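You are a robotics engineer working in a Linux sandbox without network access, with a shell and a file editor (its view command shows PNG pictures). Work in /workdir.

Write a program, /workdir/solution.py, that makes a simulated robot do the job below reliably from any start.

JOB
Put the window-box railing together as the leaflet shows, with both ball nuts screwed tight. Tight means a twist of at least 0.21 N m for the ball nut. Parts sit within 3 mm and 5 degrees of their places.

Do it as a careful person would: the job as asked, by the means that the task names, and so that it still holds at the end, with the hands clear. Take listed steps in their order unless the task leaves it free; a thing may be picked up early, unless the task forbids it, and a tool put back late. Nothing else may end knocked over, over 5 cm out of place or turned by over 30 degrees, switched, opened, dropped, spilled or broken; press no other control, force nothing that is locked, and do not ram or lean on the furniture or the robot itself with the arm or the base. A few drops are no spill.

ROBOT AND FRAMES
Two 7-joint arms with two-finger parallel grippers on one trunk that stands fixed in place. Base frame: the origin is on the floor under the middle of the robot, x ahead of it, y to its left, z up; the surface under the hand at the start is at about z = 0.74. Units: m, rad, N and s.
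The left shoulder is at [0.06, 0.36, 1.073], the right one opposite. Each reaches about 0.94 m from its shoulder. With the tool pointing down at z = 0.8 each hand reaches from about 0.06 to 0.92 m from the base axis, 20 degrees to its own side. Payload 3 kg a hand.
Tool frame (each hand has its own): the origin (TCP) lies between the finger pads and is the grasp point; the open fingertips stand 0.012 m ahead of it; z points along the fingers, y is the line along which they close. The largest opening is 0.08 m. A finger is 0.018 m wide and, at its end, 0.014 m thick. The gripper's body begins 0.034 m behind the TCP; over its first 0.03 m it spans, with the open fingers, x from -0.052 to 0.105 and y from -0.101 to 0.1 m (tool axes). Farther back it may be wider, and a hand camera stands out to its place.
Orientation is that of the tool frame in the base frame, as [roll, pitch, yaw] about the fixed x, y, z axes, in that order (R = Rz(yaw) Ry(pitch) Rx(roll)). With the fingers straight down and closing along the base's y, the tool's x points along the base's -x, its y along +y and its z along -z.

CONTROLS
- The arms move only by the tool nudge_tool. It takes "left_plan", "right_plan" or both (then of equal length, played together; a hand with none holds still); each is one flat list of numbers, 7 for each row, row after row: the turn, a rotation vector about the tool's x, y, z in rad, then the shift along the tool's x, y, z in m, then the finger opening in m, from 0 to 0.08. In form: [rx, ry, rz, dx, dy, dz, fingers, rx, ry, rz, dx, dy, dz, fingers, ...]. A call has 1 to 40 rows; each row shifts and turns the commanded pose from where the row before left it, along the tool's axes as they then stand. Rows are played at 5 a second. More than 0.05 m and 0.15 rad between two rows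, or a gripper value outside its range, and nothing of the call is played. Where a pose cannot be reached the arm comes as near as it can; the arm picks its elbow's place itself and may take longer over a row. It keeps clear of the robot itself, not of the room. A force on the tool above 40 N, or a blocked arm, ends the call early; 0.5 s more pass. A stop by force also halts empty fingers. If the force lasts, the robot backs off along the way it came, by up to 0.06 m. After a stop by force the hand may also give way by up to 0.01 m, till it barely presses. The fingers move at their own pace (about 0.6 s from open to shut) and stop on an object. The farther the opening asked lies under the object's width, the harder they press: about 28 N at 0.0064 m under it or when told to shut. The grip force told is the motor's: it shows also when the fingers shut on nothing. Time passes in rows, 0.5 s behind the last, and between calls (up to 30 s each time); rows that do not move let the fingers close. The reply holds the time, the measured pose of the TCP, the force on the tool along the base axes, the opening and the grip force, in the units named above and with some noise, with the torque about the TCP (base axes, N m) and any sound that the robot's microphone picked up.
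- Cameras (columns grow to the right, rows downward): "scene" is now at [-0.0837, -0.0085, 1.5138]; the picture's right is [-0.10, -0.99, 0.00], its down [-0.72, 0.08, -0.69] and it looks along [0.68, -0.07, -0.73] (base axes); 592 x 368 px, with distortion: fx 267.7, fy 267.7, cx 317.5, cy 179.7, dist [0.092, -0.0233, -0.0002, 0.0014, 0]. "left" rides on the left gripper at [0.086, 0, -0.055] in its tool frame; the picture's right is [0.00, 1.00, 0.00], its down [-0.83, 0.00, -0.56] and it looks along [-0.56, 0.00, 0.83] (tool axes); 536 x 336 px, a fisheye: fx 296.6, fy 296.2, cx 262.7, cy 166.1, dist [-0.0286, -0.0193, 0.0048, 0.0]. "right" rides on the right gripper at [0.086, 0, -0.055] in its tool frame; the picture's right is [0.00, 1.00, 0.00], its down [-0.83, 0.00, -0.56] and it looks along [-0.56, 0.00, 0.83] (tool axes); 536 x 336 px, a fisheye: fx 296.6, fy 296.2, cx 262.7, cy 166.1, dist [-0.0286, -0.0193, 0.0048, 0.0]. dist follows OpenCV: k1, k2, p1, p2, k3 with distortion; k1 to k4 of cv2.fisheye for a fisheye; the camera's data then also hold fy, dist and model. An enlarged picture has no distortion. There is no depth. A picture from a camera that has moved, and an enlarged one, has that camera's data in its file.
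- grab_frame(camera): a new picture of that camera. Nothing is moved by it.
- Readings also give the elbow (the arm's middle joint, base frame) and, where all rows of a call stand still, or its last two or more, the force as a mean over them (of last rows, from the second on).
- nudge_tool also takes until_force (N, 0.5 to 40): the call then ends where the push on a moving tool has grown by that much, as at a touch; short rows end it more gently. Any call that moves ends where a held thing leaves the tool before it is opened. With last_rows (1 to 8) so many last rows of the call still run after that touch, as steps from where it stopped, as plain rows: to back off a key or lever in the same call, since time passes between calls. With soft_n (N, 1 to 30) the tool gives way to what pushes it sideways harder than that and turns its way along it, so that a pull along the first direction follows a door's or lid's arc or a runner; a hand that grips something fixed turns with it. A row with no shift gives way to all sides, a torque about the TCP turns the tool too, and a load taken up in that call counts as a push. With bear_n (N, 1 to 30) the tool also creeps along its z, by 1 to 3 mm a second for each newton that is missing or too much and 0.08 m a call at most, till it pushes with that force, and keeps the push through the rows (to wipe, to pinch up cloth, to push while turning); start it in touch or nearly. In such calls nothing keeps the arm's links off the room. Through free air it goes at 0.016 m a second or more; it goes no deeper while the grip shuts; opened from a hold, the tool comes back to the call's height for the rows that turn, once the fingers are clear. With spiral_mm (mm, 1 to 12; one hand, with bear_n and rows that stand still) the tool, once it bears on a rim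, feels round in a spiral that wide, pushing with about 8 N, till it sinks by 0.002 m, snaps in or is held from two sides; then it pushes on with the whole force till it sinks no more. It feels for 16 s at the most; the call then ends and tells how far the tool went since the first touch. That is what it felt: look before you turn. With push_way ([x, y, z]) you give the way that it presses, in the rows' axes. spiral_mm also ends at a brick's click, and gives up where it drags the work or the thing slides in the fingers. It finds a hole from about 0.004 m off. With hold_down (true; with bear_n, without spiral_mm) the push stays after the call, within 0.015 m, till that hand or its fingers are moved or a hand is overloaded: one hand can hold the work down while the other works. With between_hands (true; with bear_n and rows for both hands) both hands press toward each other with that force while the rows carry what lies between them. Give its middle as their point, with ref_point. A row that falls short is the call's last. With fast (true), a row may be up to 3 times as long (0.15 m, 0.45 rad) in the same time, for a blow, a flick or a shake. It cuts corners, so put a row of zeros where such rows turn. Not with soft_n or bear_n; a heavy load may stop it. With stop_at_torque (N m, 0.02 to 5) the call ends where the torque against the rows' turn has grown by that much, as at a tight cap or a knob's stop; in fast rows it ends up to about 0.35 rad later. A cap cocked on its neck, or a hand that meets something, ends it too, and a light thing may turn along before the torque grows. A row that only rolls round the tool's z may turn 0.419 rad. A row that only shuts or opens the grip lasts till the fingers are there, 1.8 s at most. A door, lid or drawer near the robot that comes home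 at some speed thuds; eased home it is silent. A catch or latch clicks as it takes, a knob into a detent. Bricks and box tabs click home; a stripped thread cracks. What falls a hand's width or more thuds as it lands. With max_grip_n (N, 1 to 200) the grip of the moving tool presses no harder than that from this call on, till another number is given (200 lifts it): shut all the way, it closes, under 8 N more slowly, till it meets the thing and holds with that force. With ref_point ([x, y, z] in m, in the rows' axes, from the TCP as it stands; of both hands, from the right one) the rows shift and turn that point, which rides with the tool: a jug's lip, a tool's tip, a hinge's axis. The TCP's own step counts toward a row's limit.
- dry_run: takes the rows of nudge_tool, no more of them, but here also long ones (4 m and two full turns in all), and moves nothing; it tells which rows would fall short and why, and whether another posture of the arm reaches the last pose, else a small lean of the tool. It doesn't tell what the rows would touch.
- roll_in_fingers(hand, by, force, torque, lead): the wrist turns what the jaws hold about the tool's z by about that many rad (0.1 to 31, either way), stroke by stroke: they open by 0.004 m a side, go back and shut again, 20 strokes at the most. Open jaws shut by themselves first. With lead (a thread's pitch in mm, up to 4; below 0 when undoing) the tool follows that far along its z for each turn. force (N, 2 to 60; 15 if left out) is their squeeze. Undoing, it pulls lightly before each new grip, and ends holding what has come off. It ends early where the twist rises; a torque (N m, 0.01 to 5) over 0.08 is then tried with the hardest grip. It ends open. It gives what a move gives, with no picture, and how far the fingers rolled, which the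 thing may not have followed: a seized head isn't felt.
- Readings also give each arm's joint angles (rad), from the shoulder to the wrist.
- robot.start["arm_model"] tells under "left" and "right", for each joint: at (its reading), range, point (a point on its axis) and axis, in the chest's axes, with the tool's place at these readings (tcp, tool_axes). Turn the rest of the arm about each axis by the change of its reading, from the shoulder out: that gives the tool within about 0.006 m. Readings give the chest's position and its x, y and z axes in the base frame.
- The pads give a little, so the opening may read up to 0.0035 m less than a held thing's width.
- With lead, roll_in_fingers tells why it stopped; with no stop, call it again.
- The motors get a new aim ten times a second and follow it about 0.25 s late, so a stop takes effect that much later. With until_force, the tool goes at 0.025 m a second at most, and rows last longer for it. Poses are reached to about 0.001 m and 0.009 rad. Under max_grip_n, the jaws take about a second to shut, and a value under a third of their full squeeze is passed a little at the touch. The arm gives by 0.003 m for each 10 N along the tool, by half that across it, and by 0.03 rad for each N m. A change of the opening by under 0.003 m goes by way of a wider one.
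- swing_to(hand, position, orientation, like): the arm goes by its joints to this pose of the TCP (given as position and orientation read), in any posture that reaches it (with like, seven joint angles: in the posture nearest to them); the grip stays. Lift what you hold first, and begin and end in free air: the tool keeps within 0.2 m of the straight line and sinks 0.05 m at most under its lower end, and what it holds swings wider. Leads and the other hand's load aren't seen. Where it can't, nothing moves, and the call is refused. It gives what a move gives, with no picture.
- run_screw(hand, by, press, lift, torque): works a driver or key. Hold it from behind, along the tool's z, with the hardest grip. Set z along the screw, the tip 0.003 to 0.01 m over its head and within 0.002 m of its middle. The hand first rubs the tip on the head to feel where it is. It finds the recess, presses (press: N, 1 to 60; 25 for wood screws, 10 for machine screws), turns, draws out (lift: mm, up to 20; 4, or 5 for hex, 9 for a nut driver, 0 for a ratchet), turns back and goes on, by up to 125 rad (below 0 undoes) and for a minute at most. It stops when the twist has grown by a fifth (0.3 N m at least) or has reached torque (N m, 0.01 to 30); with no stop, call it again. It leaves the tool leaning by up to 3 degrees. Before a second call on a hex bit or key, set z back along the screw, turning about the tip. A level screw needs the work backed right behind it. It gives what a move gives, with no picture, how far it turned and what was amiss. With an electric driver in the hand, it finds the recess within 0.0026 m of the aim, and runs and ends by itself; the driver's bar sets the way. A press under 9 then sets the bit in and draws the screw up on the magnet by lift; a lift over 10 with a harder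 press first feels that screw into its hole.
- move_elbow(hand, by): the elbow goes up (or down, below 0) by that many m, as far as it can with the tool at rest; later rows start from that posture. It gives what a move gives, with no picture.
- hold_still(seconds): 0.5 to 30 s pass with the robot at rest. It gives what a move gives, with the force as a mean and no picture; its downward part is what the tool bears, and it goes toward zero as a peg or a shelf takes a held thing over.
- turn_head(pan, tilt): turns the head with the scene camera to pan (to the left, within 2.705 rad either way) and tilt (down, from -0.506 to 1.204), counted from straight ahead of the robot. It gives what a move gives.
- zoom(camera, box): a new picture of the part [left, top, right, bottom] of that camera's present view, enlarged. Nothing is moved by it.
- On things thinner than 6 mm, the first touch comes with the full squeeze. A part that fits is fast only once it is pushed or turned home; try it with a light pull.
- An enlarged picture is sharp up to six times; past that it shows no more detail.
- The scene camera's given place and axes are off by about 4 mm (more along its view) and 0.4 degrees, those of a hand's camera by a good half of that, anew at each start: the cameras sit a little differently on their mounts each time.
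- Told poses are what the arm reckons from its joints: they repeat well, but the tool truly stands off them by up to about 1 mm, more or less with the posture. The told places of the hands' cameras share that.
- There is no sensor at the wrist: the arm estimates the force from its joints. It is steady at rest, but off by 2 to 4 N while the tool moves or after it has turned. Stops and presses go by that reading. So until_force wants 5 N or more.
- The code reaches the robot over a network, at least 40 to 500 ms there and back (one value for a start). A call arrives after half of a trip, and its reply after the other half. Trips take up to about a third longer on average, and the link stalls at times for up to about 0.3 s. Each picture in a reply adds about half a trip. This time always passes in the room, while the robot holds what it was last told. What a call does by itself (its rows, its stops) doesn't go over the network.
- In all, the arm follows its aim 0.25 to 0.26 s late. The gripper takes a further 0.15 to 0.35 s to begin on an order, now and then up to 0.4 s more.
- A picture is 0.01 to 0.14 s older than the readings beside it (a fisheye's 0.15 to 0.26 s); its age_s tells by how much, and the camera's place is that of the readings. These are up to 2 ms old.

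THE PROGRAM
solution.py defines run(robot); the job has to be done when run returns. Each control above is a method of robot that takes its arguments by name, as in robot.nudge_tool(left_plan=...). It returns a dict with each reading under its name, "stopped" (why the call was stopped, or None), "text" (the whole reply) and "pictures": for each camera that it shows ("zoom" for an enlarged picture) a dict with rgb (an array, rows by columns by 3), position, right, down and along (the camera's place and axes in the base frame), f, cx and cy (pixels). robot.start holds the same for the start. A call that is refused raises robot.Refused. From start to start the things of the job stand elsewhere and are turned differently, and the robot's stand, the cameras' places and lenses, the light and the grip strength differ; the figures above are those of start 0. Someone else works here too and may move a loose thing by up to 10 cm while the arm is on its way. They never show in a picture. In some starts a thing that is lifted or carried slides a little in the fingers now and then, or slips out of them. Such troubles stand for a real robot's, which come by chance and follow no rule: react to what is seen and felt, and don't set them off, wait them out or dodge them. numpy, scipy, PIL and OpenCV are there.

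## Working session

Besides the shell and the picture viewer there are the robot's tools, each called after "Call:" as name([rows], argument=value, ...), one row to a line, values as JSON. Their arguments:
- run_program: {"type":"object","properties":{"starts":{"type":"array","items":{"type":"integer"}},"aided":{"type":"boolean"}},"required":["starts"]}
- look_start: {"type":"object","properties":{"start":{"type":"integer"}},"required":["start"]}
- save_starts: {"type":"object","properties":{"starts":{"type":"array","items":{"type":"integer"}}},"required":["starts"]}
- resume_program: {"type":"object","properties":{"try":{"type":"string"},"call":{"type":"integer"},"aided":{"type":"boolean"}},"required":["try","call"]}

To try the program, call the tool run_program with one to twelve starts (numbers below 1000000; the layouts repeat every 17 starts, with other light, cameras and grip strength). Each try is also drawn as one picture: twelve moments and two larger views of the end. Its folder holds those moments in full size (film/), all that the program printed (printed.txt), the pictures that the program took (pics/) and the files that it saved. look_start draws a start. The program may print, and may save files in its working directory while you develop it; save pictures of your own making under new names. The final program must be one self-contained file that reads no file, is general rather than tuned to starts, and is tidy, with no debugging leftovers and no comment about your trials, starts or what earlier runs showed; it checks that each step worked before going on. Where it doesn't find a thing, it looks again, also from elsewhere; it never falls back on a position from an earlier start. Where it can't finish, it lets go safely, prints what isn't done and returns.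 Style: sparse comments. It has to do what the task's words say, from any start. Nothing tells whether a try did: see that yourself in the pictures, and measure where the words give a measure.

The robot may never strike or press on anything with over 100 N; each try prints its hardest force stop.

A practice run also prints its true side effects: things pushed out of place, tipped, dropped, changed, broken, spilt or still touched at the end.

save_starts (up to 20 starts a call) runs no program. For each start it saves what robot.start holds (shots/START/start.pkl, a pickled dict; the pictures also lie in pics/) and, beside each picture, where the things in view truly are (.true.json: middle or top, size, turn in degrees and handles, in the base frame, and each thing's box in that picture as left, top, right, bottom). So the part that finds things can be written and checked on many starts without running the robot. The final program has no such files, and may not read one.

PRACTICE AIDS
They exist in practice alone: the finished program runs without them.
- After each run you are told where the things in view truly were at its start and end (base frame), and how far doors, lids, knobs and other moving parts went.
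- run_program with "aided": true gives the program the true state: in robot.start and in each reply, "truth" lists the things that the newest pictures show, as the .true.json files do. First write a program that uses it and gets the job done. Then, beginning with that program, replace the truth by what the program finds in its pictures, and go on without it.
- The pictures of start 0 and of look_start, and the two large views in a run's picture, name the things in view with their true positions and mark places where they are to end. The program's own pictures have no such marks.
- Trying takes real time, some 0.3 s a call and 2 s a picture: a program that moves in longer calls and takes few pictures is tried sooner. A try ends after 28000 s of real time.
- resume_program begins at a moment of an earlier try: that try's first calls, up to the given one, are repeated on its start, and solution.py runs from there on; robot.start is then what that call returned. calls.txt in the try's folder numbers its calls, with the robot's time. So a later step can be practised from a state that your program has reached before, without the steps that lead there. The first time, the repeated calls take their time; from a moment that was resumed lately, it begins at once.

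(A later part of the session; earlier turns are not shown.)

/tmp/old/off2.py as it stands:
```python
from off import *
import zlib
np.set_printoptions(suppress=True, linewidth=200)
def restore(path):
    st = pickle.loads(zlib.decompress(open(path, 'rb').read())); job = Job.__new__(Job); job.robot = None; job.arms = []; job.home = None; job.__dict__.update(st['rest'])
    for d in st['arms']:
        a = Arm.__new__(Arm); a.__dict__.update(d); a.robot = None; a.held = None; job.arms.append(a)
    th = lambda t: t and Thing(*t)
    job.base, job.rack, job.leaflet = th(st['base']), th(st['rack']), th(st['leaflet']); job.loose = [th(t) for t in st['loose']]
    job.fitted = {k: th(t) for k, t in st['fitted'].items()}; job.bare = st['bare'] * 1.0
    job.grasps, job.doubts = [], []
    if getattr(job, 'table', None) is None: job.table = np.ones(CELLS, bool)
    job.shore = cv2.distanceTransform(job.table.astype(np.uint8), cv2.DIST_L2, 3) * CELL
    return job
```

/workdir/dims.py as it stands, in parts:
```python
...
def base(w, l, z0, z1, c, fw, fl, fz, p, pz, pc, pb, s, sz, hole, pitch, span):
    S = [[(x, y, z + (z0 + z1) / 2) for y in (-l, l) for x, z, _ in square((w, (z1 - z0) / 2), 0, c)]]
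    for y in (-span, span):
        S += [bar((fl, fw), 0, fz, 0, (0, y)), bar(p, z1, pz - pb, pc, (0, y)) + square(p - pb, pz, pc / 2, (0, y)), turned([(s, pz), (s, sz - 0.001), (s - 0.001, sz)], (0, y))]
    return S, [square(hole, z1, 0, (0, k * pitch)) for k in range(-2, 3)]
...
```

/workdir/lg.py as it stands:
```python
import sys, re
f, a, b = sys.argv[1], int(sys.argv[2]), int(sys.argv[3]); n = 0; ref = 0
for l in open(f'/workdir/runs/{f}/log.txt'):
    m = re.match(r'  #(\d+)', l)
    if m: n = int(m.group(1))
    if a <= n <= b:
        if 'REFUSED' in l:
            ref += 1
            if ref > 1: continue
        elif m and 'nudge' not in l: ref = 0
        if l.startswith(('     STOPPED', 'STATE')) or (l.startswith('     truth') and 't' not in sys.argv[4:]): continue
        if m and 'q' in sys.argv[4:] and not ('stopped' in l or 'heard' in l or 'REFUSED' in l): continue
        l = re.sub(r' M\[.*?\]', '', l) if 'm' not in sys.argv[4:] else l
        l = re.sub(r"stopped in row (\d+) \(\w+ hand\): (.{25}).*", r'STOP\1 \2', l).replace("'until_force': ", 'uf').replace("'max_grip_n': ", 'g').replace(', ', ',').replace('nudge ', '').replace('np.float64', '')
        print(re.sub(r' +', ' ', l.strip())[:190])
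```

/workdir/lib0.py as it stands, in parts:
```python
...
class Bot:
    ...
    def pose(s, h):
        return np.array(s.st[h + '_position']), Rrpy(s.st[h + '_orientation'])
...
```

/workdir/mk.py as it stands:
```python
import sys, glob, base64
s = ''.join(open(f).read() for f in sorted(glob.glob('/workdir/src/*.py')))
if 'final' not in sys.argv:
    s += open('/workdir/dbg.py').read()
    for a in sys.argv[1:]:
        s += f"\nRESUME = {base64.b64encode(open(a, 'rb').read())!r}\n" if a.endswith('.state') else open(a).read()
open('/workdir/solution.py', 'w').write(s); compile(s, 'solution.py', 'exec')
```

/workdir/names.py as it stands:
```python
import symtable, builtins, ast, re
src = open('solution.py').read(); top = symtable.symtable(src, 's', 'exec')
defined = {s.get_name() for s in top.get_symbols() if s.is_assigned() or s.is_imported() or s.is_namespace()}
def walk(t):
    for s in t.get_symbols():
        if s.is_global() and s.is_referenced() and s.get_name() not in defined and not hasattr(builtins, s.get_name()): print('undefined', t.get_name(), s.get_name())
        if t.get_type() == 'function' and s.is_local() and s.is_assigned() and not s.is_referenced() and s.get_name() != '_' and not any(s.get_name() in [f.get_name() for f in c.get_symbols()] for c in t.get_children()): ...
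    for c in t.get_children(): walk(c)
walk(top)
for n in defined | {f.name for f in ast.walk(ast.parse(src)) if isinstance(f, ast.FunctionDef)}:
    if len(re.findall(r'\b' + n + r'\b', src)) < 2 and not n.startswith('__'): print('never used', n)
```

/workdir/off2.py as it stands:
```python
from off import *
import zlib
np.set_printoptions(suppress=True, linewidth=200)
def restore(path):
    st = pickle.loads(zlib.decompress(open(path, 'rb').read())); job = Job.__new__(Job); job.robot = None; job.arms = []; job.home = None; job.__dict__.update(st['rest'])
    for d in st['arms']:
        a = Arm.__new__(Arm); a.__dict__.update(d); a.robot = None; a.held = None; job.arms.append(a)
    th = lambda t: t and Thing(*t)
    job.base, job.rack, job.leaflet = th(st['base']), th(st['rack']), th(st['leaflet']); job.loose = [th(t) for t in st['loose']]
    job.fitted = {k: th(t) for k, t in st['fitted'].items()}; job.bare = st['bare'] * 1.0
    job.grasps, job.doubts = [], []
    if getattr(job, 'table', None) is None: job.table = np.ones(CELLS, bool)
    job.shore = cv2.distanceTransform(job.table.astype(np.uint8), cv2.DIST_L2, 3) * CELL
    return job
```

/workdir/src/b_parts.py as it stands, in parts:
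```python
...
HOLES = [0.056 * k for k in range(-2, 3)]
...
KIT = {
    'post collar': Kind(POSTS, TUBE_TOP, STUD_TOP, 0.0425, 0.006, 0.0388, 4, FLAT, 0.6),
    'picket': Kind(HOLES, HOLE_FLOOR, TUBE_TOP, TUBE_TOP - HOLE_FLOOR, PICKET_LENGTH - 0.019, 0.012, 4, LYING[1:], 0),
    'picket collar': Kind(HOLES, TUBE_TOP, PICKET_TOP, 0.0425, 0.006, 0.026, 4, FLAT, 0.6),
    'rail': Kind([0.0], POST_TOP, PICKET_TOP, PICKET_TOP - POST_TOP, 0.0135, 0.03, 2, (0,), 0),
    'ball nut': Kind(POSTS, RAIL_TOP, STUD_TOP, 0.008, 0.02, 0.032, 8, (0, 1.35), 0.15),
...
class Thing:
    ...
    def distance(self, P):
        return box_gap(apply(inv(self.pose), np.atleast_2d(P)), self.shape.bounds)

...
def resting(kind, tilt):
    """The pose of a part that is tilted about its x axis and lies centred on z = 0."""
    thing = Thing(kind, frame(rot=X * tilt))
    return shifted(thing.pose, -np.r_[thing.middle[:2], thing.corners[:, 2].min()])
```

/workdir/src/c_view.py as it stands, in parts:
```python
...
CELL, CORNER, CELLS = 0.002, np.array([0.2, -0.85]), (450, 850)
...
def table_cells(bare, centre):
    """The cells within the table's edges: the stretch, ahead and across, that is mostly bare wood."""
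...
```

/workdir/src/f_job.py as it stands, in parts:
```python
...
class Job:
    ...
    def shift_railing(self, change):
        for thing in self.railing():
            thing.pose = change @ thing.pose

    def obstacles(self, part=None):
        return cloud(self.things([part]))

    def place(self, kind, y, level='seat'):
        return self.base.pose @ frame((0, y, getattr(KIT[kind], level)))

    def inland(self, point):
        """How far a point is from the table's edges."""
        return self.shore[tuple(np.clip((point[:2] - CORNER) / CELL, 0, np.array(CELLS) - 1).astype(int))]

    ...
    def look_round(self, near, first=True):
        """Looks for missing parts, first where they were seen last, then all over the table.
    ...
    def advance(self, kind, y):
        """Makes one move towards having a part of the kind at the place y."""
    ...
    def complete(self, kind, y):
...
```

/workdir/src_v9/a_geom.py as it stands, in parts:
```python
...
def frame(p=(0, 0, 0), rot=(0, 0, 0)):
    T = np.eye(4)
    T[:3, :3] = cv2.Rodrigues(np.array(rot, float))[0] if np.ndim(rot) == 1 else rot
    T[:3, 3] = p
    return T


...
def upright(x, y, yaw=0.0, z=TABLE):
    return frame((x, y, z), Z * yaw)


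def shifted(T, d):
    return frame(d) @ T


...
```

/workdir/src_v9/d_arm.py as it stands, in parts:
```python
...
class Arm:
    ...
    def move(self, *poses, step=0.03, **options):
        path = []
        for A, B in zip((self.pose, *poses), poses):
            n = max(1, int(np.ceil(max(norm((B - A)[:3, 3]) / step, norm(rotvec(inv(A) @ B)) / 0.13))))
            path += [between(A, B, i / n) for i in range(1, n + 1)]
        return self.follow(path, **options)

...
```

```bash
cd /workdir && cat > t73.py <<'EOF'
from off2 import *
rng = np.random.default_rng(int(sys.argv[1])); KIND = sys.argv[3] if len(sys.argv) > 3 else 'picket'
states = []
for d in sorted(glob.glob('runs/041_*')):
    for f in sorted(glob.glob(d + '/s*.state')):
        job = restore(f)
        have = [k for k, _ in job.fitted]
        if KIND == 'picket' and have.count('picket') == 4 and any(p.racked for p in job.loose) or KIND == 'rail' and have.count('picket collar') == 5 and 'rail' not in have: states.append(f); break
for trial in range(int(sys.argv[2])):
    f = states[rng.integers(len(states))]; job = restore(f); job.table = table_cells(job.bare, job.base.pose[:2, 3]); job.shore = cv2.distanceTransform(job.table.astype(np.uint8), cv2.DIST_L2, 3) * CELL
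    part = next(p for p in job.loose if p.kind == KIND); dots = job.obstacles(part)
    while True:
        yaw = rng.uniform(-1.57, 1.57) if rng.random() < 0.5 else rng.normal(0, 0.15)
        part.pose = job.base.pose @ upright(rng.uniform(-0.16, 0.14), rng.uniform(-0.25, 0.42 if KIND == 'picket' else 0.15), yaw, 0) @ resting(KIND, KIT[KIND].rests[0])
        if part.distance(dots) > 0.001 and min(job.inland(c) for c in part.corners) > 0.01: break
    where = f"{f.split('/')[1][-2:]} {(part.middle - job.base.middle)[:2].round(3)} yaw {np.degrees(yaw):.0f}:"; out = []; t0 = time.time()
    def fit_(move, y): out.append(f'fit {move.cost:.1f}'); job.loose.remove(move.part); job.fitted[move.part.kind, y] = Thing(move.part.kind, job.place(move.part.kind, y))
    def carry(move, there): out.append(f'carry {move.part.kind}'); move.part.pose = there.pose
    def slide(arm, way): out.append(f'slide {way[:2]}'); job.shift_railing(frame(way))
    def draw(move, way): out.append(f'draw {move.part.kind} {way[:2].round(2)}'); job.again = Thing(move.part.kind, shifted(move.part.pose, way))
    job.fit, job.carry, job.slide, job.draw, job.look_round = fit_, carry, slide, draw, lambda near: job.loose.append(job.again)
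    y = next(y for y in KIT[KIND].places if (KIND, y) not in job.fitted)
    try:
        while (KIND, y) not in job.fitted and len(out) < 12: job.advance(KIND, y)
    except Trouble as e: out.append(f'TROUBLE {e}')
    print(where, '; '.join(out), f'{time.time() - t0:.0f}s', flush=True)
EOF
(OMP_NUM_THREADS=1 python3 t73.py 1 70 > o1.txt 2>&1 &) ; cat > exp17.py <<'EOF'

def _short(self):
    self.loose = [p for p in self.loose if p.kind != 'picket']
    self.table = table_cells(self.bare, self.base.pose[:2, 3]); self.shore = cv2.distanceTransform(self.table.astype(np.uint8), cv2.DIST_L2, 3) * CELL
    self.look_round(self.rack.middle)
    for y in HOLES: self.complete('picket', y)
Job.assemble = _short
EOF
python3 mk.py runs/043_start70/s0405.state exp17.py
```

```text
(no output)
```

Call:
resume_program(try="043_start70", call=405, aided=true)

```text
start 70: the program ran to its end; ended at 932 s after 27 calls; force stops 0; side effects: none; picture: runs/044_start70/film.png
truly, at the start (base frame, m): picket middle [0.466, 0.303, 0.848], turned -102.0 degrees; small collar middle [0.441, -0.334, 0.748], turned 84.0 degrees; finial middle [0.463, -0.428, 0.768], turned 167.0 degrees; picket middle [0.517, 0.292, 0.848], turned -102.0 degrees; small collar middle [0.52, -0.408, 0.748], turned -165.0 degrees; finial middle [0.373, -0.1, 0.768], turned 31.0 degrees; picket middle [0.568, 0.28, 0.848], turned -102.0 degrees; small collar middle [0.652, -0.305, 0.748], turned -62.0 degrees; finial middle [0.699, -0.492, 0.768], turned -32.0 degrees; picket middle [0.619, 0.269, 0.848], turned -102.0 degrees; small collar middle [0.743, -0.377, 0.748], turned 31.0 degrees; finial middle [0.815, -0.086, 0.768], turned 24.0 degrees; picket middle [0.67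, 0.258, 0.848], turned -102.0 degrees; small collar middle [0.371, -0.271, 0.748], turned -96.0 degrees; finial middle [0.42, -0.271, 0.768], turned 178.0 degrees; top rail middle [0.451, -0.012, 0.747], turned -91.0 degrees
truly, at the end (base frame, m): picket middle [0.59, -0.162, 0.851], turned -90.0 degrees; small collar middle [0.441, -0.334, 0.748], turned 84.0 degrees; finial middle [0.463, -0.428, 0.768], turned 167.0 degrees; picket middle [0.59, 0.062, 0.851], turned -90.0 degrees; small collar middle [0.52, -0.408, 0.748], turned -165.0 degrees; finial middle [0.373, -0.1, 0.768], turned 31.0 degrees; picket middle [0.59, 0.006, 0.851], turned 0.0 degrees; small collar middle [0.399, 0.115, 0.748], turned -33.0 degrees; finial middle [0.699, -0.492, 0.768], turned -32.0 degrees; picket middle [0.59, -0.106, 0.851], turned -90.0 degrees; small collar middle [0.743, -0.377, 0.748], turned 31.0 degrees; finial middle [0.695, -0.06, 0.768], turned -30.0 degrees; picket middle [0.59, -0.05, 0.851], turned -90.0 degrees; small collar middle [0.371, -0.271, 0.748], turned -96.0 degrees; finial middle [0.42, -0.271, 0.768], turned 178.0 degrees; top rail middle [0.544, 0.431, 0.747], turned 0.0 degrees
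Not done: 5 x picket collar not fitted; 1 x rail not fitted; 2 x ball nut not fitted; 5 x finial not fitted
hang:picket(fallen); calls 432 pictures 99 sim 931.5 real 69 cpu 9 rss 352
```

```bash
cd /workdir; python3 lg.py 044_start70 400 440 t | cut -c1-180 | grep -v "^#.*swing"; cat o1.txt
```

```text
inspect picket [0.565 0.2944 0.7872] yaw -80 tilt 90
truth []
truth []
-> 0.96 picket [0.5651 0.2944 0.786 ] yaw -80 tilt 90 [-0.98 -0.17 -0. ]
missing {}
picket [0.5651 0.2944 0.786 ] yaw -80 tilt 90
advance picket 0.112
take picket [0.5651 0.2944 0.786 ] yaw -80 tilt 90 left cost 0.43 open 0.032 hand yaw -170 z [-0. 0. -1.]
truth [('picket',[0.565,0.294,0.786],-80.0,90)]
fit v096_aim aim picket d[-0.3,-0.0,-0.1,0.0,-0.4,0.0] s 1.00 like 0.98 cl 0.97
#414 899.9 l 6 p[0.647,0.3106,0.8466] w0.032 F[1.3,-0.2,-1.2] q[-0.0,2.1,0.0,0.6,0.2]
#415 902.5 l 3 {uf8} p[0.6477,0.3089,0.7958] w0.032 F[-0.4,0.6,0.9] q[-0.0,2.1,0.0,0.5,0.3]
#416 905.1 l 2 {g8} p[0.6476,0.309,0.7957] w0.0119 F[0.3,0.7,0.2] q[-0.0,2.1,0.0,0.5,0.3]
#417 908.7 l 15 p[0.6481,0.3101,1.0205] w0.0119 F[-1.0,0.9,-2.7] q[-0.0,2.0,-0.0,1.0,0.3]
hang
#418 910.1 l 2 {g5} p[0.6481,0.3101,1.0208] w0.0119 F[-1.0,0.7,-2.3] q[-0.0,2.0,-0.0,1.0,0.3]
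#419 911.6 l 2 {g200} p[0.6482,0.3101,1.0201] w0.0116 F[-0.9,1.3,-1.5] q[-0.0,2.0,-0.0,1.0,0.3]
truth [('picket',[0.648,0.31,0.922],-80.0,7)]
fit v097_hang measure picket d[0.0,0.3,-0.3,20.4,-4.6,-0.3] s 0.67 like 0.74 cl 0.62
fit v097_hang measure picket d[0.5,0.1,0.3,41.0,-3.0,0.0] s 0.68 like 0.76 cl 0.69
insert
#422 917.9 l 17 p[0.5883,0.063,1.0075] w0.0116 F[-1.4,1.5,-2.0] q[0.2,2.0,-0.1,0.9,0.6]
truth [('picket',[0.589,0.062,0.908],-90.0,6)]
fit v098_sight measure picket d[0.1,-0.1,-0.4,10.3,1.8,0.0] s 0.68 like 0.82 cl 0.67
fit v098_sight measure picket d[0.7,-1.8,-0.4,14.7,6.7,-0.1] s 0.93 like 0.86 cl 0.84
fit v098_sight sight base d[0.4,0.3,0.0,-0.0,0.0,-1.6] s 0.69 cl 0.68
#425 920.2 l 1 p[0.578,0.0626,1.0039] w0.0116 F[-1.5,-0.4,-1.9] q[0.2,2.1,-0.1,0.8,0.6]
#426 923.2 l 12 {uf10} p[0.5768,0.0615,0.9492] w0.0116 F[1.4,1.0,2.8] q[0.2,2.1,-0.2,0.7,0.7]
#427 925.0 l 2 {g200} p[0.5769,0.0616,0.9492] w0.0228 F[1.3,0.6,-0.2] q[0.2,2.1,-0.2,0.7,0.7]
#428 925.9 l 2 p[0.5686,0.0611,1.0018] w0.0228 F[1.3,0.6,0.2] q[0.2,2.1,-0.1,0.8,0.6]
seated picket 0.112
truth [('picket',[0.59,0.062,0.851],-90.0,0)]
fit v099_seated seated picket d[0.2,-0.3,-0.7,-2.0,3.8,-2.6] s 0.97 like 0.87 cl 0.85
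-> picket [0.5896 0.0624 0.8508] yaw 0 tilt 0
68 [ 0.125 -0.041] yaw 3: TROUBLE no picket can be reached 3s
68 [ 0.115 -0.223] yaw 18: carry picket; fit 0.5 4s
71 [0.092 0.091] yaw -1: TROUBLE no picket can be reached 7s
68 [ 0.091 -0.061] yaw -8: TROUBLE no picket can be reached 4s
68 [ 0.129 -0.149] yaw 7: carry picket; fit 0.9 3s
65 [-0.158 -0.074] yaw -19: fit 1.0 1s
68 [ 0.058 -0.005] yaw 13: carry picket collar; TROUBLE no picket can be reached 13s
67 [0.129 0.019] yaw 2: carry picket; fit 0.8 6s
71 [0.132 0.169] yaw 1: fit 0.6 1s
66 [ 0.068 -0.232] yaw -13: fit 0.3 1s
65 [0.077 0.155] yaw 1: draw picket [0.06 0.  ]; fit 0.9 8s
68 [-0.138  0.395] yaw -0: fit 0.0 1s
67 [0.079 0.2  ] yaw 3: fit 1.0 1s
68 [-0.154  0.304] yaw 4: fit 0.0 1s
72 [ 0.091 -0.213] yaw 7: fit 0.5 1s
64 [ 0.082 -0.071] yaw 14: TROUBLE no picket can be reached 7s
65 [0.123 0.294] yaw -12: fit 0.2 1s
66 [0.136 0.022] yaw -1: TROUBLE no picket can be reached 3s
69 [-0.063  0.113] yaw 6: carry finial; draw picket [-0.08  0.  ]; fit 0.2 42s
66 [ 0.132 -0.136] yaw -27: carry finial; TROUBLE no picket can be reached 8s
71 [-0.097  0.414] yaw -73: draw picket [0.  0.1]; fit 0.0 5s
69 [ 0.129 -0.073] yaw -38: carry picket collar; TROUBLE no picket can be reached 8s
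73 [ 0.112 -0.184] yaw 1: fit 0.8 1s
71 [0.107 0.031] yaw -8: carry picket; fit 0.6 9s
66 [ 0.074 -0.236] yaw -38: fit 0.7 1s
66 [-0.066 -0.079] yaw -4: carry picket collar; draw picket [-0.06 -0.06]; carry picket; fit 0.0 37s
71 [0.112 0.256] yaw -73: fit 0.0 1s
71 [ 0.119 -0.094] yaw 1: carry picket; fit 0.1 6s
72 [0.112 0.327] yaw 11: fit 0.8 1s
71 [-0.096  0.259] yaw -89: fit 0.3 1s
72 [-0.084 -0.176] yaw 5: carry finial; carry picket; fit 0.0 21s
65 [ 0.127 -0.007] yaw -37: carry picket; fit 0.0 4s
67 [0.12  0.049] yaw -19: fit 0.6 1s
66 [-0.074 -0.097] yaw -7: carry picket collar; draw picket [-0.04 -0.04]; carry picket; fit 0.0 34s
73 [-0.071  0.009] yaw -17: carry picket collar; carry finial; carry rail; draw picket [-0.07 -0.07]; fit 0.6 70s
71 [0.099 0.012] yaw 34: fit 0.6 1s
68 [ 0.102 -0.068] yaw 5: TROUBLE no picket can be reached 4s
71 [ 0.117 -0.202] yaw -9: fit 0.6 1s
66 [ 0.131 -0.245] yaw -15: fit 0.3 1s
65 [-0.1    0.184] yaw 2: fit 0.2 1s
66 [ 0.046 -0.023] yaw -5: TROUBLE no picket can be reached 6s
66 [0.099 0.023] yaw 12: TROUBLE no picket can be reached 3s
71 [0.135 0.098] yaw -33: fit 0.0 1s
65 [0.137 0.343] yaw -3: fit 0.0 1s
65 [-0.119  0.06 ] yaw 56: fit 0.0 1s
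73 [0.076 0.305] yaw 0: fit 0.3 1s
73 [ 0.126 -0.11 ] yaw 7: carry picket; fit 0.1 4s
66 [ 0.071 -0.058] yaw 10: TROUBLE no picket can be reached 6s
65 [0.13  0.222] yaw -7: fit 0.7 1s
68 [ 0.11 -0.24] yaw -3: fit 0.3 1s
65 [ 0.107 -0.198] yaw -46: carry picket; fit 0.8 5s
66 [-0.098  0.077] yaw 6: carry finial; carry rail; carry picket; fit 0.0 40s
65 [-0.054  0.029] yaw -2: draw picket [-0.06  0.  ]; carry picket; fit 0.0 19s
68 [-0.091  0.25 ] yaw 2: fit 0.3 1s
71 [-0.048  0.039] yaw -1: carry picket collar; carry ball nut; carry finial; carry rail; draw picket [-0.1  0. ]; fit 0.0 86s
73 [0.117 0.292] yaw 15: carry picket; fit 0.3 3s
72 [ 0.111 -0.063] yaw -7: carry picket; fit 0.8 6s
```

```bash
cd /workdir && ls && ps aux | grep python | head && wc -l src/*.py && awk 'length > 120 {print FILENAME": "FNR}' src/*.py && python3 names.py; tail -30 o1.txt
```

```text
ba0.py
cal_left.npy
cal_right.npy
cl.py
crop.py
dbg.py
dims.py
drops.py
e1.py
e10.py
e11.py
e12.py
e13.py
e14.py
e15.py
e16.py
e17.py
e2.py
e3.py
e4.py
e5.py
e6.py
e7.py
e8.py
e9.py
ed.py
exp1.py
exp10.py
exp11.py
exp12.py
exp13.py
exp14.py
exp15.py
exp16.py
exp17.py
exp2.py
exp3.py
exp4.py
exp5.py
exp6.py
exp7.py
exp8.py
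exp9.py
final_v7.py
final_v8_untested.py
leaflets.pkl
lg.py
lib0.py
m.png
mk.py
mont.py
mz.py
names.py
o1.txt
o2.txt
o3.txt
off.py
off2.py
pics
pk.py
probe.py
runs
shots
solution.py
src
src_v1
src_v2
src_v3
src_v4
src_v5
src_v6
src_v7
src_v8
src_v9
start0
t1.py
t10.py
t11.py
t12.py
t13.py
t14.py
t15.py
t16.py
t17.py
t18.py
t19.py
t2.py
t20.py
t21.py
t22.py
t23.py
t24.py
t25.py
t26.py
t27.py
t28.py
t29.py
t3.py
t30.py
t31.py
t32.py
t33.py
t34.py
t35.py
t36.py
t37.py
t38.py
t39.py
t4.py
t40.py
t41.py
t42.py
t5.py
t50.py
t51.py
t52.py
t53.py
t54.py
t55.py
t56.py
t57.py
t58.py
t59.py
t6.py
t60.py
t61.py
t62.py
t63.py
t64.py
t65.py
t66.py
t67.py
t68.py
t69.py
t7.py
t70.py
t71.py
t72.py
t73.py
t8.py
t9.py
tri.py
agent    18671  0.0  0.0   4320  2648 ?        S    21:28   0:00 grep python
  142 src/a_geom.py
   96 src/b_parts.py
  338 src/c_view.py
  198 src/d_arm.py
  304 src/e_plan.py
  770 src/f_job.py
 1848 total
unused square quarter
unused search T
unused candidates material
unused candidates layers
unused settle_picket rests
unused fitting_moves ends
unused fitting_moves floor
unused shifting_moves cost
unused way_up way
unused missing have
unused scene_views lens
unused find_strays count
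unused measure pads
unused measure spread
unused put_back others
unused easiest tries
unused relay turns
unused relay spot
unused can_shift other
unused handy limit
unused recover doubted
unused run undone
unused g skip
unused _dbg_look c
unused g mv
unused g before
67 [0.12  0.049] yaw -19: fit 0.6 1s
66 [-0.074 -0.097] yaw -7: carry picket collar; draw picket [-0.04 -0.04]; carry picket; fit 0.0 34s
73 [-0.071  0.009] yaw -17: carry picket collar; carry finial; carry rail; draw picket [-0.07 -0.07]; fit 0.6 70s
71 [0.099 0.012] yaw 34: fit 0.6 1s
68 [ 0.102 -0.068] yaw 5: TROUBLE no picket can be reached 4s
71 [ 0.117 -0.202] yaw -9: fit 0.6 1s
66 [ 0.131 -0.245] yaw -15: fit 0.3 1s
65 [-0.1    0.184] yaw 2: fit 0.2 1s
66 [ 0.046 -0.023] yaw -5: TROUBLE no picket can be reached 6s
66 [0.099 0.023] yaw 12: TROUBLE no picket can be reached 3s
71 [0.135 0.098] yaw -33: fit 0.0 1s
65 [0.137 0.343] yaw -3: fit 0.0 1s
65 [-0.119  0.06 ] yaw 56: fit 0.0 1s
73 [0.076 0.305] yaw 0: fit 0.3 1s
73 [ 0.126 -0.11 ] yaw 7: carry picket; fit 0.1 4s
66 [ 0.071 -0.058] yaw 10: TROUBLE no picket can be reached 6s
65 [0.13  0.222] yaw -7: fit 0.7 1s
68 [ 0.11 -0.24] yaw -3: fit 0.3 1s
65 [ 0.107 -0.198] yaw -46: carry picket; fit 0.8 5s
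66 [-0.098  0.077] yaw 6: carry finial; carry rail; carry picket; fit 0.0 40s
65 [-0.054  0.029] yaw -2: draw picket [-0.06  0.  ]; carry picket; fit 0.0 19s
68 [-0.091  0.25 ] yaw 2: fit 0.3 1s
71 [-0.048  0.039] yaw -1: carry picket collar; carry ball nut; carry finial; carry rail; draw picket [-0.1  0. ]; fit 0.0 86s
73 [0.117 0.292] yaw 15: carry picket; fit 0.3 3s
72 [ 0.111 -0.063] yaw -7: carry picket; fit 0.8 6s
67 [-0.081 -0.025] yaw -2: carry picket collar; carry finial; draw picket [-0.04  0.04]; fit 0.6 83s
68 [ 0.078 -0.236] yaw 2: carry picket; fit 0.6 3s
68 [ 0.137 -0.026] yaw 3: TROUBLE no picket can be reached 3s
66 [0.133 0.042] yaw -12: TROUBLE no picket can be reached 2s
68 [0.118 0.078] yaw 3: carry picket; fit 0.0 4s
```

```bash
cd /workdir && sed -n 1,400p src/f_job.py
```

```text
# ---------------------------------------------------------------- the job

SURVEY = {'right': [(-0.1, -0.22), (-0.1, -0.46), (0.11, -0.46), (0.13, -0.2), (0.15, -0.03)],
          'left': [(-0.1, 0.05), (-0.1, 0.42), (0.11, 0.36), (0.15, 0.08)]}
TWIST = 0.27
PATIENCE = 25
HANDLE, HANDLE_OPENING = hand_pose((0, 0, 0.078), np.pi, SLANT) @ frame(-Z * 0.002), 0.026
DRAGS = [r * np.array([np.cos(a), np.sin(a), 0]) for r in (0.04, 0.06, 0.08, 0.1) for a in np.arange(8) * np.pi / 4]
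SLIDES = [(-0.07, 0, 0), (-0.11, 0, 0), (0.06, 0, 0), (0.09, 0, 0), (0, 0.07, 0), (0, -0.07, 0)]


class Job:
    def __init__(self, robot):
        self.robot = robot
        self.arms = [Arm(robot, 'right'), Arm(robot, 'left')]
        self.base = self.rack = self.leaflet = self.table = self.shore = self.bare = self.home = None
        self.loose, self.fitted, self.grasps, self.doubts = [], {}, [], []

    # ---- what is where

    def things(self, but=()):
        everything = [self.base, self.rack, self.leaflet, *self.loose, *self.fitted.values()]
        return [thing for thing in everything if thing is not None and thing not in but]

    def railing(self):
        return [self.base, *self.fitted.values()]

    def shift_railing(self, change):
        for thing in self.railing():
            thing.pose = change @ thing.pose

    def obstacles(self, part=None):
        return cloud(self.things([part]))

    def place(self, kind, y, level='seat'):
        return self.base.pose @ frame((0, y, getattr(KIT[kind], level)))

    def inland(self, point):
        """How far a point is from the table's edges."""
        return self.shore[tuple(np.clip((point[:2] - CORNER) / CELL, 0, np.array(CELLS) - 1).astype(int))]

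    def missing(self):
        have = [thing.kind for thing in self.things()]
        lacking = {kind: len(KIT[kind].places) - have.count(kind) for kind in KIT}
        return {kind: count for kind, count in lacking.items() if count > 0}

    def is_new(self, thing):
        core = thing.shape.bounds.mean(1) + 0.7 * (thing.shape.bounds - thing.shape.bounds.mean(1))
        return (thing.kind in self.missing() and self.inland(thing.middle) > 0.005
                and box_gap(apply(inv(thing.pose), self.obstacles()), core) > 0)

    def is_gone(self, view, part):
        self.prepare([view], [part])
        return part.kind != 'picket' and view.shows(part) > 0.5 and likeness([view], part) < 0.2

    def prepare(self, views, but=()):
        prepare(views, table_grid(self.base.pose[:2, 3] if self.base else (0.62, 0), (0.21, 0.5)), self.things(but))
        return views

    def scene_views(self, pan, tilt):
        self.robot.turn_head(pan=pan, tilt=tilt)
        self.robot.hold_still(seconds=0.5)
        lens = self.robot.start['pictures']['scene']
        boxes = [np.array([left, -0.4, left + 0.9, 0.4]) * lens['f'] + [lens['cx'], lens['cy']] * 2
                 for left in (-0.7, -0.2)]
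        return self.prepare([View(self.robot.zoom(camera='scene', box=[int(v) for v in box])['pictures']['zoom'])
                             for box in boxes])

    def find_work(self):
        """Finds the base and the leaflet with the head's camera."""
        for pan, tilt in ((0, 0.72), (-0.2, 0.62), (0.2, 0.85), (0.45, 0.7), (-0.45, 0.75)):
            views = self.scene_views(pan, tilt)
            if self.base is None:
                self.base = next((base for score, base in find(views, 'base', 3) if score > 0.5), None)
            pose, support = max((find_leaflet(view) for view in views), key=lambda found: found[1])
            if self.leaflet is None and support > 0.35:
                self.leaflet = Thing('leaflet', pose)
            if self.base and self.leaflet:
                return
        if self.base is None:
            raise Trouble('the base is not in sight')

    def survey_view(self, arm, spot, distance=0.45):
        for lean in (-0.3, -0.15, 0, 0.15, 0.3):
            T = arm.eye_pose((*spot[:2], TABLE), distance, 0, lean)
            T = shifted(T, Z * max(0, 1.07 - T[2, 3]))
            if arm.solve(T) is not None:
                arm.opening = OPEN
                self.travel(arm, T)
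                return [arm.look((*spot[:2], TABLE), 0.2)]
        return []

    def get_bearings(self, arm):
        """Looks over the arm's side of the table, and at the base from all round to calibrate the hand's camera."""
        views = sum((self.survey_view(arm, apply(self.base.pose, (*spot, 0))) for spot in SURVEY[arm.name]), [])
        base, _ = settle([v for v in views if v.shows(self.base) > 0.3], self.base, 0.021, 0.003, (-0.02, 0, 0.02))
        y, close = arm.side * POSTS[1], []
        post = [(0, y, STUD_TOP), (0, y, 0.02), (0, 0.65 * y, TUBE_TOP)]
        for yaw, lean in ((0, 0.35), (1.2, 0), (0, 0), (-1.2, 0), (-2.4, 0)):
            T = hand_pose(apply(base, (0, y, 0.3)), yaw * arm.side, lean)
            if arm.solve(T) is not None:
                self.travel(arm, T)
                close.append(arm.look(apply(base, post), 0.015))
        arm.mount, base, support = calibrate(close + views, base)
        if support < 0.5:
            raise Trouble('the base cannot be measured')
        self.base.pose = base
        return views

    def measure_leaflet(self, views):
        """The hands' pictures tell its place far better than the head's."""
        showing = [v for v in views if self.leaflet and v.shows(self.leaflet) > 0.1]
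        if showing:
            pose, support = settle(showing, self.leaflet, 0.054, 0.003, np.arange(-0.12, 0.121, 0.015))
            if support > 0.4:
                self.leaflet.pose = pose

    def find_pickets(self, views):
        """Finds the rack and the pickets that stand in it."""
        if 'picket' in self.missing() and not any(part.racked for part in self.loose):
            found = find(self.prepare(views, [self.rack]), 'rack', 2, self.table)
            self.rack = next((rack for score, rack in found if self.rack is None and score > 0.3
                              or score > 0.55 and max(view.shows(rack) for view in views) > 0.7), self.rack)
        for x in SLOTS if self.rack and 'picket' in self.missing() else ():
            picket = Thing('picket', self.rack.pose @ frame((x, 0, SLOT_FLOOR)))
            if all(norm(picket.middle - other.middle) > 0.02 for other in self.loose):
                showing, slot = [v for v in self.prepare(views) if v.shows(picket) > 0.4], picket.pose
                for lean, reach in ((0.004, 0.002), (0.02, 0.006)) if showing and 'picket' in self.missing() else ():
                    picket.pose, support = refine(showing, picket.shape, slot, (5e-4, 5e-4, 0, lean, lean, 0), reach)
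                    if support > 0.5 and likeness(showing, picket) > 0.2:
                        self.loose.append(picket)
                        break

    def survey(self):
        for arm in self.arms:
            self.park(arm)
        self.find_work()
        views = sum((self.get_bearings(arm) for arm in self.arms), [])
        self.measure_leaflet(self.prepare(views, [self.leaflet]))
        self.table = table_cells(layer(self.prepare(views), 'table', 0), self.base.pose[:2, 3])
        self.shore = cv2.distanceTransform(self.table.astype(np.uint8), cv2.DIST_L2, 3) * CELL
        self.find_pickets(views)
        for kinds in (['rail'], ['post collar', 'ball nut', 'picket collar', 'finial']):
            self.prepare(views)
            found = sum((find(views, kind, len(KIT[kind].places) + 3, self.table) for kind in kinds), [])
            for score, thing in sorted(found, key=lambda f: -f[0]):
                if score > 0.45 and self.is_new(thing):
                    self.loose.append(thing)
        self.bare = layer(self.prepare(views), 'table', 0) * self.table
        self.look_round(self.rack.middle if self.rack and 'picket' in self.missing() else self.base.middle)

    def find_base_again(self):
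        """Measures the base anew, in case it has been moved with all that is on it."""
        arm = min(self.arms, key=lambda arm: arm.parked)
        views = sum((self.survey_view(arm, apply(self.base.pose, (-0.03, y, 0)), 0.5) for y in (-0.1, 0.1)), [])
        pose, support = settle(self.prepare(views, [self.base]), self.base, 0.012, 0.003, (-0.02, 0, 0.02))
        if support < 0.5:
            found = find(self.prepare(views, self.railing()), 'base', 2, self.table)
            pose = next((base.pose for score, base in found if score > 0.4), self.base.pose)
        half_turn = frame(rot=Z * np.pi * (abs(yaw_of(inv(self.base.pose) @ pose)) > 2))
        self.shift_railing(pose @ half_turn @ inv(self.base.pose))

    def inspect(self, arm, thing, views):
        """Close pictures settle how a thing lies that the wide ones showed; gives a score and the thing."""
        if thing.kind != 'picket':
            return identify(self.prepare([arm.look(thing.corners, 0.025)]), thing)
        ends = self.prepare([arm.look(apply(thing.pose, Z * z), 0.02) for z in (0, PICKET_LENGTH)])
        on_rack = self.rack is not None and self.rack.distance((*thing.middle[:2], TABLE)) < 0.003
        if abs(thing.tilt - np.pi / 2) > 0.07 and thing.distance(self.obstacles()) < 0.012:
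            thing.pose, support = refine(views + ends, thing.shape, thing.pose, (0.003, 0.002, 0.004, 0.02, 0.02, 0),
                                         0.005, frame(Z * PICKET_LENGTH / 2))
        else:
            level = upright(*thing.middle[:2], yaw_of(thing.pose), TABLE + RACK_TOP * on_rack)
            thing.pose = level @ resting('picket', np.pi / 2)
            thing.pose = search(views + ends, thing.shape, [thing.spun(a) for a in turns_to_try(thing)], 0.036, 0.003)
            thing.pose, support = settle(views + ends, thing, 0.006, 0.001, (-0.01, 0, 0.01))
        return support * min(1, max(clarity(view, thing) for view in ends) / 0.7), thing

    def find_rail(self, arm, views):
        """Where the pictures show a stretch of the rail, looks at its two ends and adds it; tells whether it did."""
        for score, rail in find(self.prepare(views), 'rail', 2, self.table)[:1]:
            if score > 0.3:
                ends = sum((self.survey_view(arm, apply(rail.pose, Y * y), 0.38) for y in (-0.17, 0.17)), [])
                found = find(self.prepare(views + ends), 'rail', 3, self.table)
                self.loose += [thing for score, thing in found[:1] if score > 0.4 and self.is_new(thing)]
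        return 'rail' not in self.missing()

    def find_strays(self, arm, views):
        """Adds the missing parts that the last picture shows, whichever way up they lie."""
        self.find_pickets(views)
        found, tried = [], []
        for kind, count in self.missing().items():
            self.prepare(views, [self.rack] if kind == 'picket' else [])
            found += [f for tilt in KIT[kind].rests for f in find(views, kind, count + 2, self.table, tilt)]
        for score, thing in sorted(found, key=lambda f: -f[0]):
            again = any(other.kind == thing.kind and norm(other.middle - thing.middle) < 0.02 for other in tried)
            if score > 0.35 and not again and self.is_new(thing) and views[-1].shows(thing) > 0.6:
                tried.append(thing)
                score, thing = self.inspect(arm, thing, views)
                if score > 0.5 and self.is_new(thing):
                    self.loose.append(thing)

    def look_round(self, near, first=True):
        """Looks for missing parts, first where they were seen last, then all over the table.

        The rail comes first, since a stretch of it may pass for a collar."""
        nearest = min(self.arms, key=lambda arm: norm(arm.points[0] - near) + 0.15 * arm.parked)
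        spots = [(arm, apply(self.base.pose, (*spot, 0))) for arm in self.arms for spot in SURVEY[arm.name]]
        spots += [(arm, spot + (0.05, -0.07 * arm.side, 0)) for arm, spot in spots]
        spots.sort(key=lambda s: norm(s[1] - near) + 0.3 * (s[0] is not nearest))
        views = []
        for arm, spot in [(nearest, near + (0, side, 0)) for side in (0, 0.1, -0.1)] + spots:
            for view in self.survey_view(arm, spot, 0.38) if self.missing() else ():
                views = views[-2:] + [view]
                self.loose = [part for part in self.loose if not self.is_gone(view, part)]
                if 'rail' not in self.missing():
                    self.find_strays(arm, views)
                elif self.find_rail(arm, views) and first:
                    return self.look_round(near, False)

    # ---- getting about

    def park(self, arm):
        if not arm.parked:
            self.fly(arm, hand_pose((0.3, arm.side * 0.62, 1.15), arm.side * 0.6))
            arm.parked = True

    def travel(self, arm, T):
        for other in self.arms:
            if other is not arm:
                self.park(other)
        arm.parked = False
        self.fly(arm, T)

    def fly(self, arm, T):
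        """Goes to T by a free route. After rising or drawing back it plans anew, since the elbow may have wandered."""
        q = arm.solve(T)
        if q is None:
            raise Trouble('a place is out of reach')
        dots = self.obstacles(arm.held)
        load = None if arm.held is None else apply(arm.grip, arm.held.shape.dots)
        boxes = hand_boxes(max(arm.width, arm.opening), load)
        for _ in range(8):
            route = arm.held and low_route(arm, T, q, boxes, dots, self.inland)
            if route:
                return arm.go(*route, step=0.024)
            start, end, posture = high_route(arm, T, q, boxes, dots) or (None, None, None)
            if start is arm.pose:
                arm.swing(posture)
                if end is not T:
                    arm.go(T)
                return
            if start is None and arm.pose[2, 3] > 1.15:
                break
            arm.go(retreat(arm, boxes, dots) if start is None else start)
        raise Trouble('there is no free way for the arm')

    # ---- picking

    def aim(self, move):
        """Looks at the part from over it; gives its pose as the grasp sees it."""
        arm, part = move.arm, move.part
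        view, = self.prepare([arm.look(part.corners, 0.02)], [part])
        before = part.pose
        if part.kind == 'picket':
            spread = (0.002, 0, 0.002, 0, 0.02, 0) if part.fallen else (0.001, 0.001, 0, 0.01, 0.01, 0.02)
            part.pose, support = refine([view], part.shape, before, spread, 0.004)
        else:
            part.pose, support = settle([view], part, 0.006, 0.001, turns_to_try(part))
        if support < 0.45 or (likeness([view], part) < 0.15 and clarity(view, part) < 0.45):
            raise Trouble(f'a {part.kind} is not where it was', part)
        return part.pose @ inv(before) @ move.source

    def take(self, move):
        arm, part = move.arm, move.part
        self.grasps.append(move.source @ move.grasp)
        self.travel(arm, overlook(arm, move.source @ move.grasp))
        arm.opening = move.opening
        source = self.aim(move)
        T = source @ move.grasp
        arm.home_in(T @ frame(-Z * 0.05), within=0.003)
        for _ in range(6):
            before = norm(arm.pose[:3, 3] - T[:3, 3])
            arm.move(T, step=0.02, until_force=8)
            short = norm(arm.pose[:3, 3] - T[:3, 3])
            if short < 0.001 or short > before - 0.002:
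                break
        if short < 0.004:
            arm.set_fingers(0, max_grip_n=8 if move.goal is None else 200)
        width = np.ptp(apply(inv(move.grasp), part.shape.corners)[:, 1])
        if short >= 0.004 or not width - 0.006 < arm.width < move.opening - 0.006:
            arm.set_fingers(move.opening, max_grip_n=200)
            arm.move(overlook(arm, T))
            raise Trouble(f'the grasp missed a {part.kind}', part)
        arm.held, arm.clasp, arm.origin = part, min(width, arm.width), source
        arm.grip = inv(move.grasp @ frame(apply(inv(T), arm.pose[:3, 3]) * (1, 0, 1)))
        arm.go(shifted(arm.pose, Z * lift_for(move)), step=0.015)

    def measure(self, arm, view, swing=0.16):
        """Finds how the part sits in the fingers, where it may have slid or turned."""
        part, T = arm.held, view.tool @ arm.grip
        self.prepare([view], [part])
        pads, step = frame(Z * KIT[part.kind].hold), min(0.08, 0.004 / part.shape.size)
        starts = [T @ pads @ frame(rot=X * a) @ inv(pads) for a in np.arange(-swing, swing + 1e-3, step)]
        slid = search([view], part.shape, starts, 0.009, 0.0015, T[:3, 1:3].T)
        spread = (0.0006, 0.001, 0.001, 0.02, 0.004, 0.004)
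        fits = [refine([view], part.shape, U, spread, 0.003, pads) for U in (T, slid)]
        part.pose, support = fits[int(fits[1][1] > fits[0][1] + 0.08)]
        if support < 0.45 or clarity(view, part) < 0.25:
            raise Trouble(f'a {part.kind} cannot be made out in the fingers', part)
        arm.grip = inv(view.tool) @ part.pose

    def hang(self, move, y):
        """Lets a picket swing upright in the fingers and grips it firmly; gives the move that takes it on."""
        arm = move.arm
        for force in (5, 200):
            arm.set_fingers(0, max_grip_n=force)
        pads, up = Z * KIT['picket'].hold, (arm.pose @ arm.grip)[2]
        arm.grip = arm.grip @ frame(pads, X * np.arctan2(-up[1], up[2])) @ frame(-pads)
        self.measure(arm, arm.look(apply(arm.pose @ arm.grip, bar(0.07, 0, 0.13))), 0.7)
        moves = fittings(arm, 'picket', self.place('picket', y, 'entry'), inv(arm.grip), self.obstacles(move.part))
        if not moves:
            raise Trouble('a picket hangs too crooked', move.part)
        return moves[0]._replace(part=move.part)

    # ---- fitting

    def sight(self, arm, y):
        """Measures the part in the hand and, in the same picture, its place; gives the place's pose at the entry."""
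        part = arm.held
        entry = self.place(part.kind, y, 'entry')
        target = self.fitted['picket', y] if part.kind in ('picket collar', 'finial') else self.base
        view = arm.look(np.vstack([apply(arm.pose @ arm.grip, part.shape.corners),
                                   apply(entry, bar(0.02, -0.045 * (part.kind != 'picket'), 0))]), 0.004)
        self.measure(arm, view)
        self.prepare([view], [target])
        if target is self.base:
            point = np.array([0, y, KIT[part.kind].entry])
            spread, axes = (0.002, 0.002, 0, 0, 0, 0.002), frame(point)
        else:
            point = Z * PICKET_LENGTH
            spread, axes = (0.0005, 0.0005, 0, 0.012, 0.012, 0.02), frame()
        pose, support = refine([view], target.shape, target.pose, spread, 0.003, axes)
        if support < 0.4:
            raise Trouble(f'the place for a {part.kind} cannot be made out')
        return frame(apply(pose, point), entry[:3, :3])

    def insert(self, move, y):
        """Puts the part on as deep as the hand can from above; gives its pose at the entry."""
        arm, kind, kit = move.arm, move.part.kind, KIT[move.part.kind]
        turn = frame(rot=(inv(self.base.pose) @ move.goal)[:3, :3])
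        aside = -0.055 * X * (kind == 'rail')
        beyond = 0.003 * (kit.entry - kit.depth < kit.seat + 0.001)
        within, doubt = {'picket': (0.001, 0.016), 'rail': (0.0008, 0.0025)}.get(kind, (0.0005, 0.0025))
        for attempt, sidestep in enumerate((0, 0.0012, -0.0012, 0)):
            place = self.place(kind, y, 'entry')
            above = shifted(place, Z * 0.025 + aside) @ turn @ inv(arm.grip)
            if attempt:
                arm.go(above)
            else:
                self.travel(arm, above)
            entry = self.sight(arm, y)
            points = foot = arm.grip[:3, 3]
            if kind == 'rail':
                # The rail hides most of the base, so this picture counts for half.
                entry = between(place, entry, 0.5) @ frame(Y * sidestep)
                points = apply(arm.grip, np.outer(POSTS, Y))
            entry = entry @ turn
            arm.home_in(shifted(entry, Z * (doubt + 0.0015)) @ inv(arm.grip), points, within)
            for step, force in ((0.005, 10), (0.002, 14)):
                arm.move(shifted(entry, -Z * (kit.depth + beyond)) @ inv(arm.grip), step=step, until_force=force)
                sunk = entry[2, 3] - apply(arm.pose, foot)[2]
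                if sunk > kit.depth - doubt:
                    return entry
            arm.go(shifted(arm.pose, Z * (sunk + 0.025)), step=0.01)
        raise Trouble(f'a {kind} does not go on')

    def lower(self, arm):
        """Swings the hand, with a light grip, out from over the bar, and slides the collar down beside it."""
        part, grasp, start = arm.held, inv(arm.grip), arm.pose @ arm.grip
        arm.set_fingers(0, max_grip_n=5)
        arm.follow([shifted(start, -Z * 0.008 * min(t, 1)) @ slanted(grasp, t)
                    for t in (*np.linspace(0.04, 1.04, 26), 1.02, 1)])
        arm.grip = inv(slanted(grasp))
        boxes, dots = hand_boxes(arm.width + 0.011), self.obstacles(part)
        for drop in np.arange(0, MOST_DROP + 0.001, 0.005):
            T = shifted(start, Z * (TABLE + TUBE_TOP + drop - start[2, 3])) @ slanted(grasp)
            q = arm.solve(T, arm.joints)
            if q is not None and gap(arm, q, boxes, dots) > 0.005:
                break
        arm.move(T, step=0.01, until_force=12, max_grip_n=10)

    def screw(self, arm, entry):
        """Runs the nut down its stud, and tries it with the hardest grip; tells whether it bore TWIST."""
        arm.held, tight = None, False
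        T = shifted(entry, -Z * KIT['ball nut'].depth) @ grasp_for('ball nut', 0)
        if norm(rotvec(inv(arm.pose) @ T)) > 0.04:
            arm.set_fingers(0.04)
```

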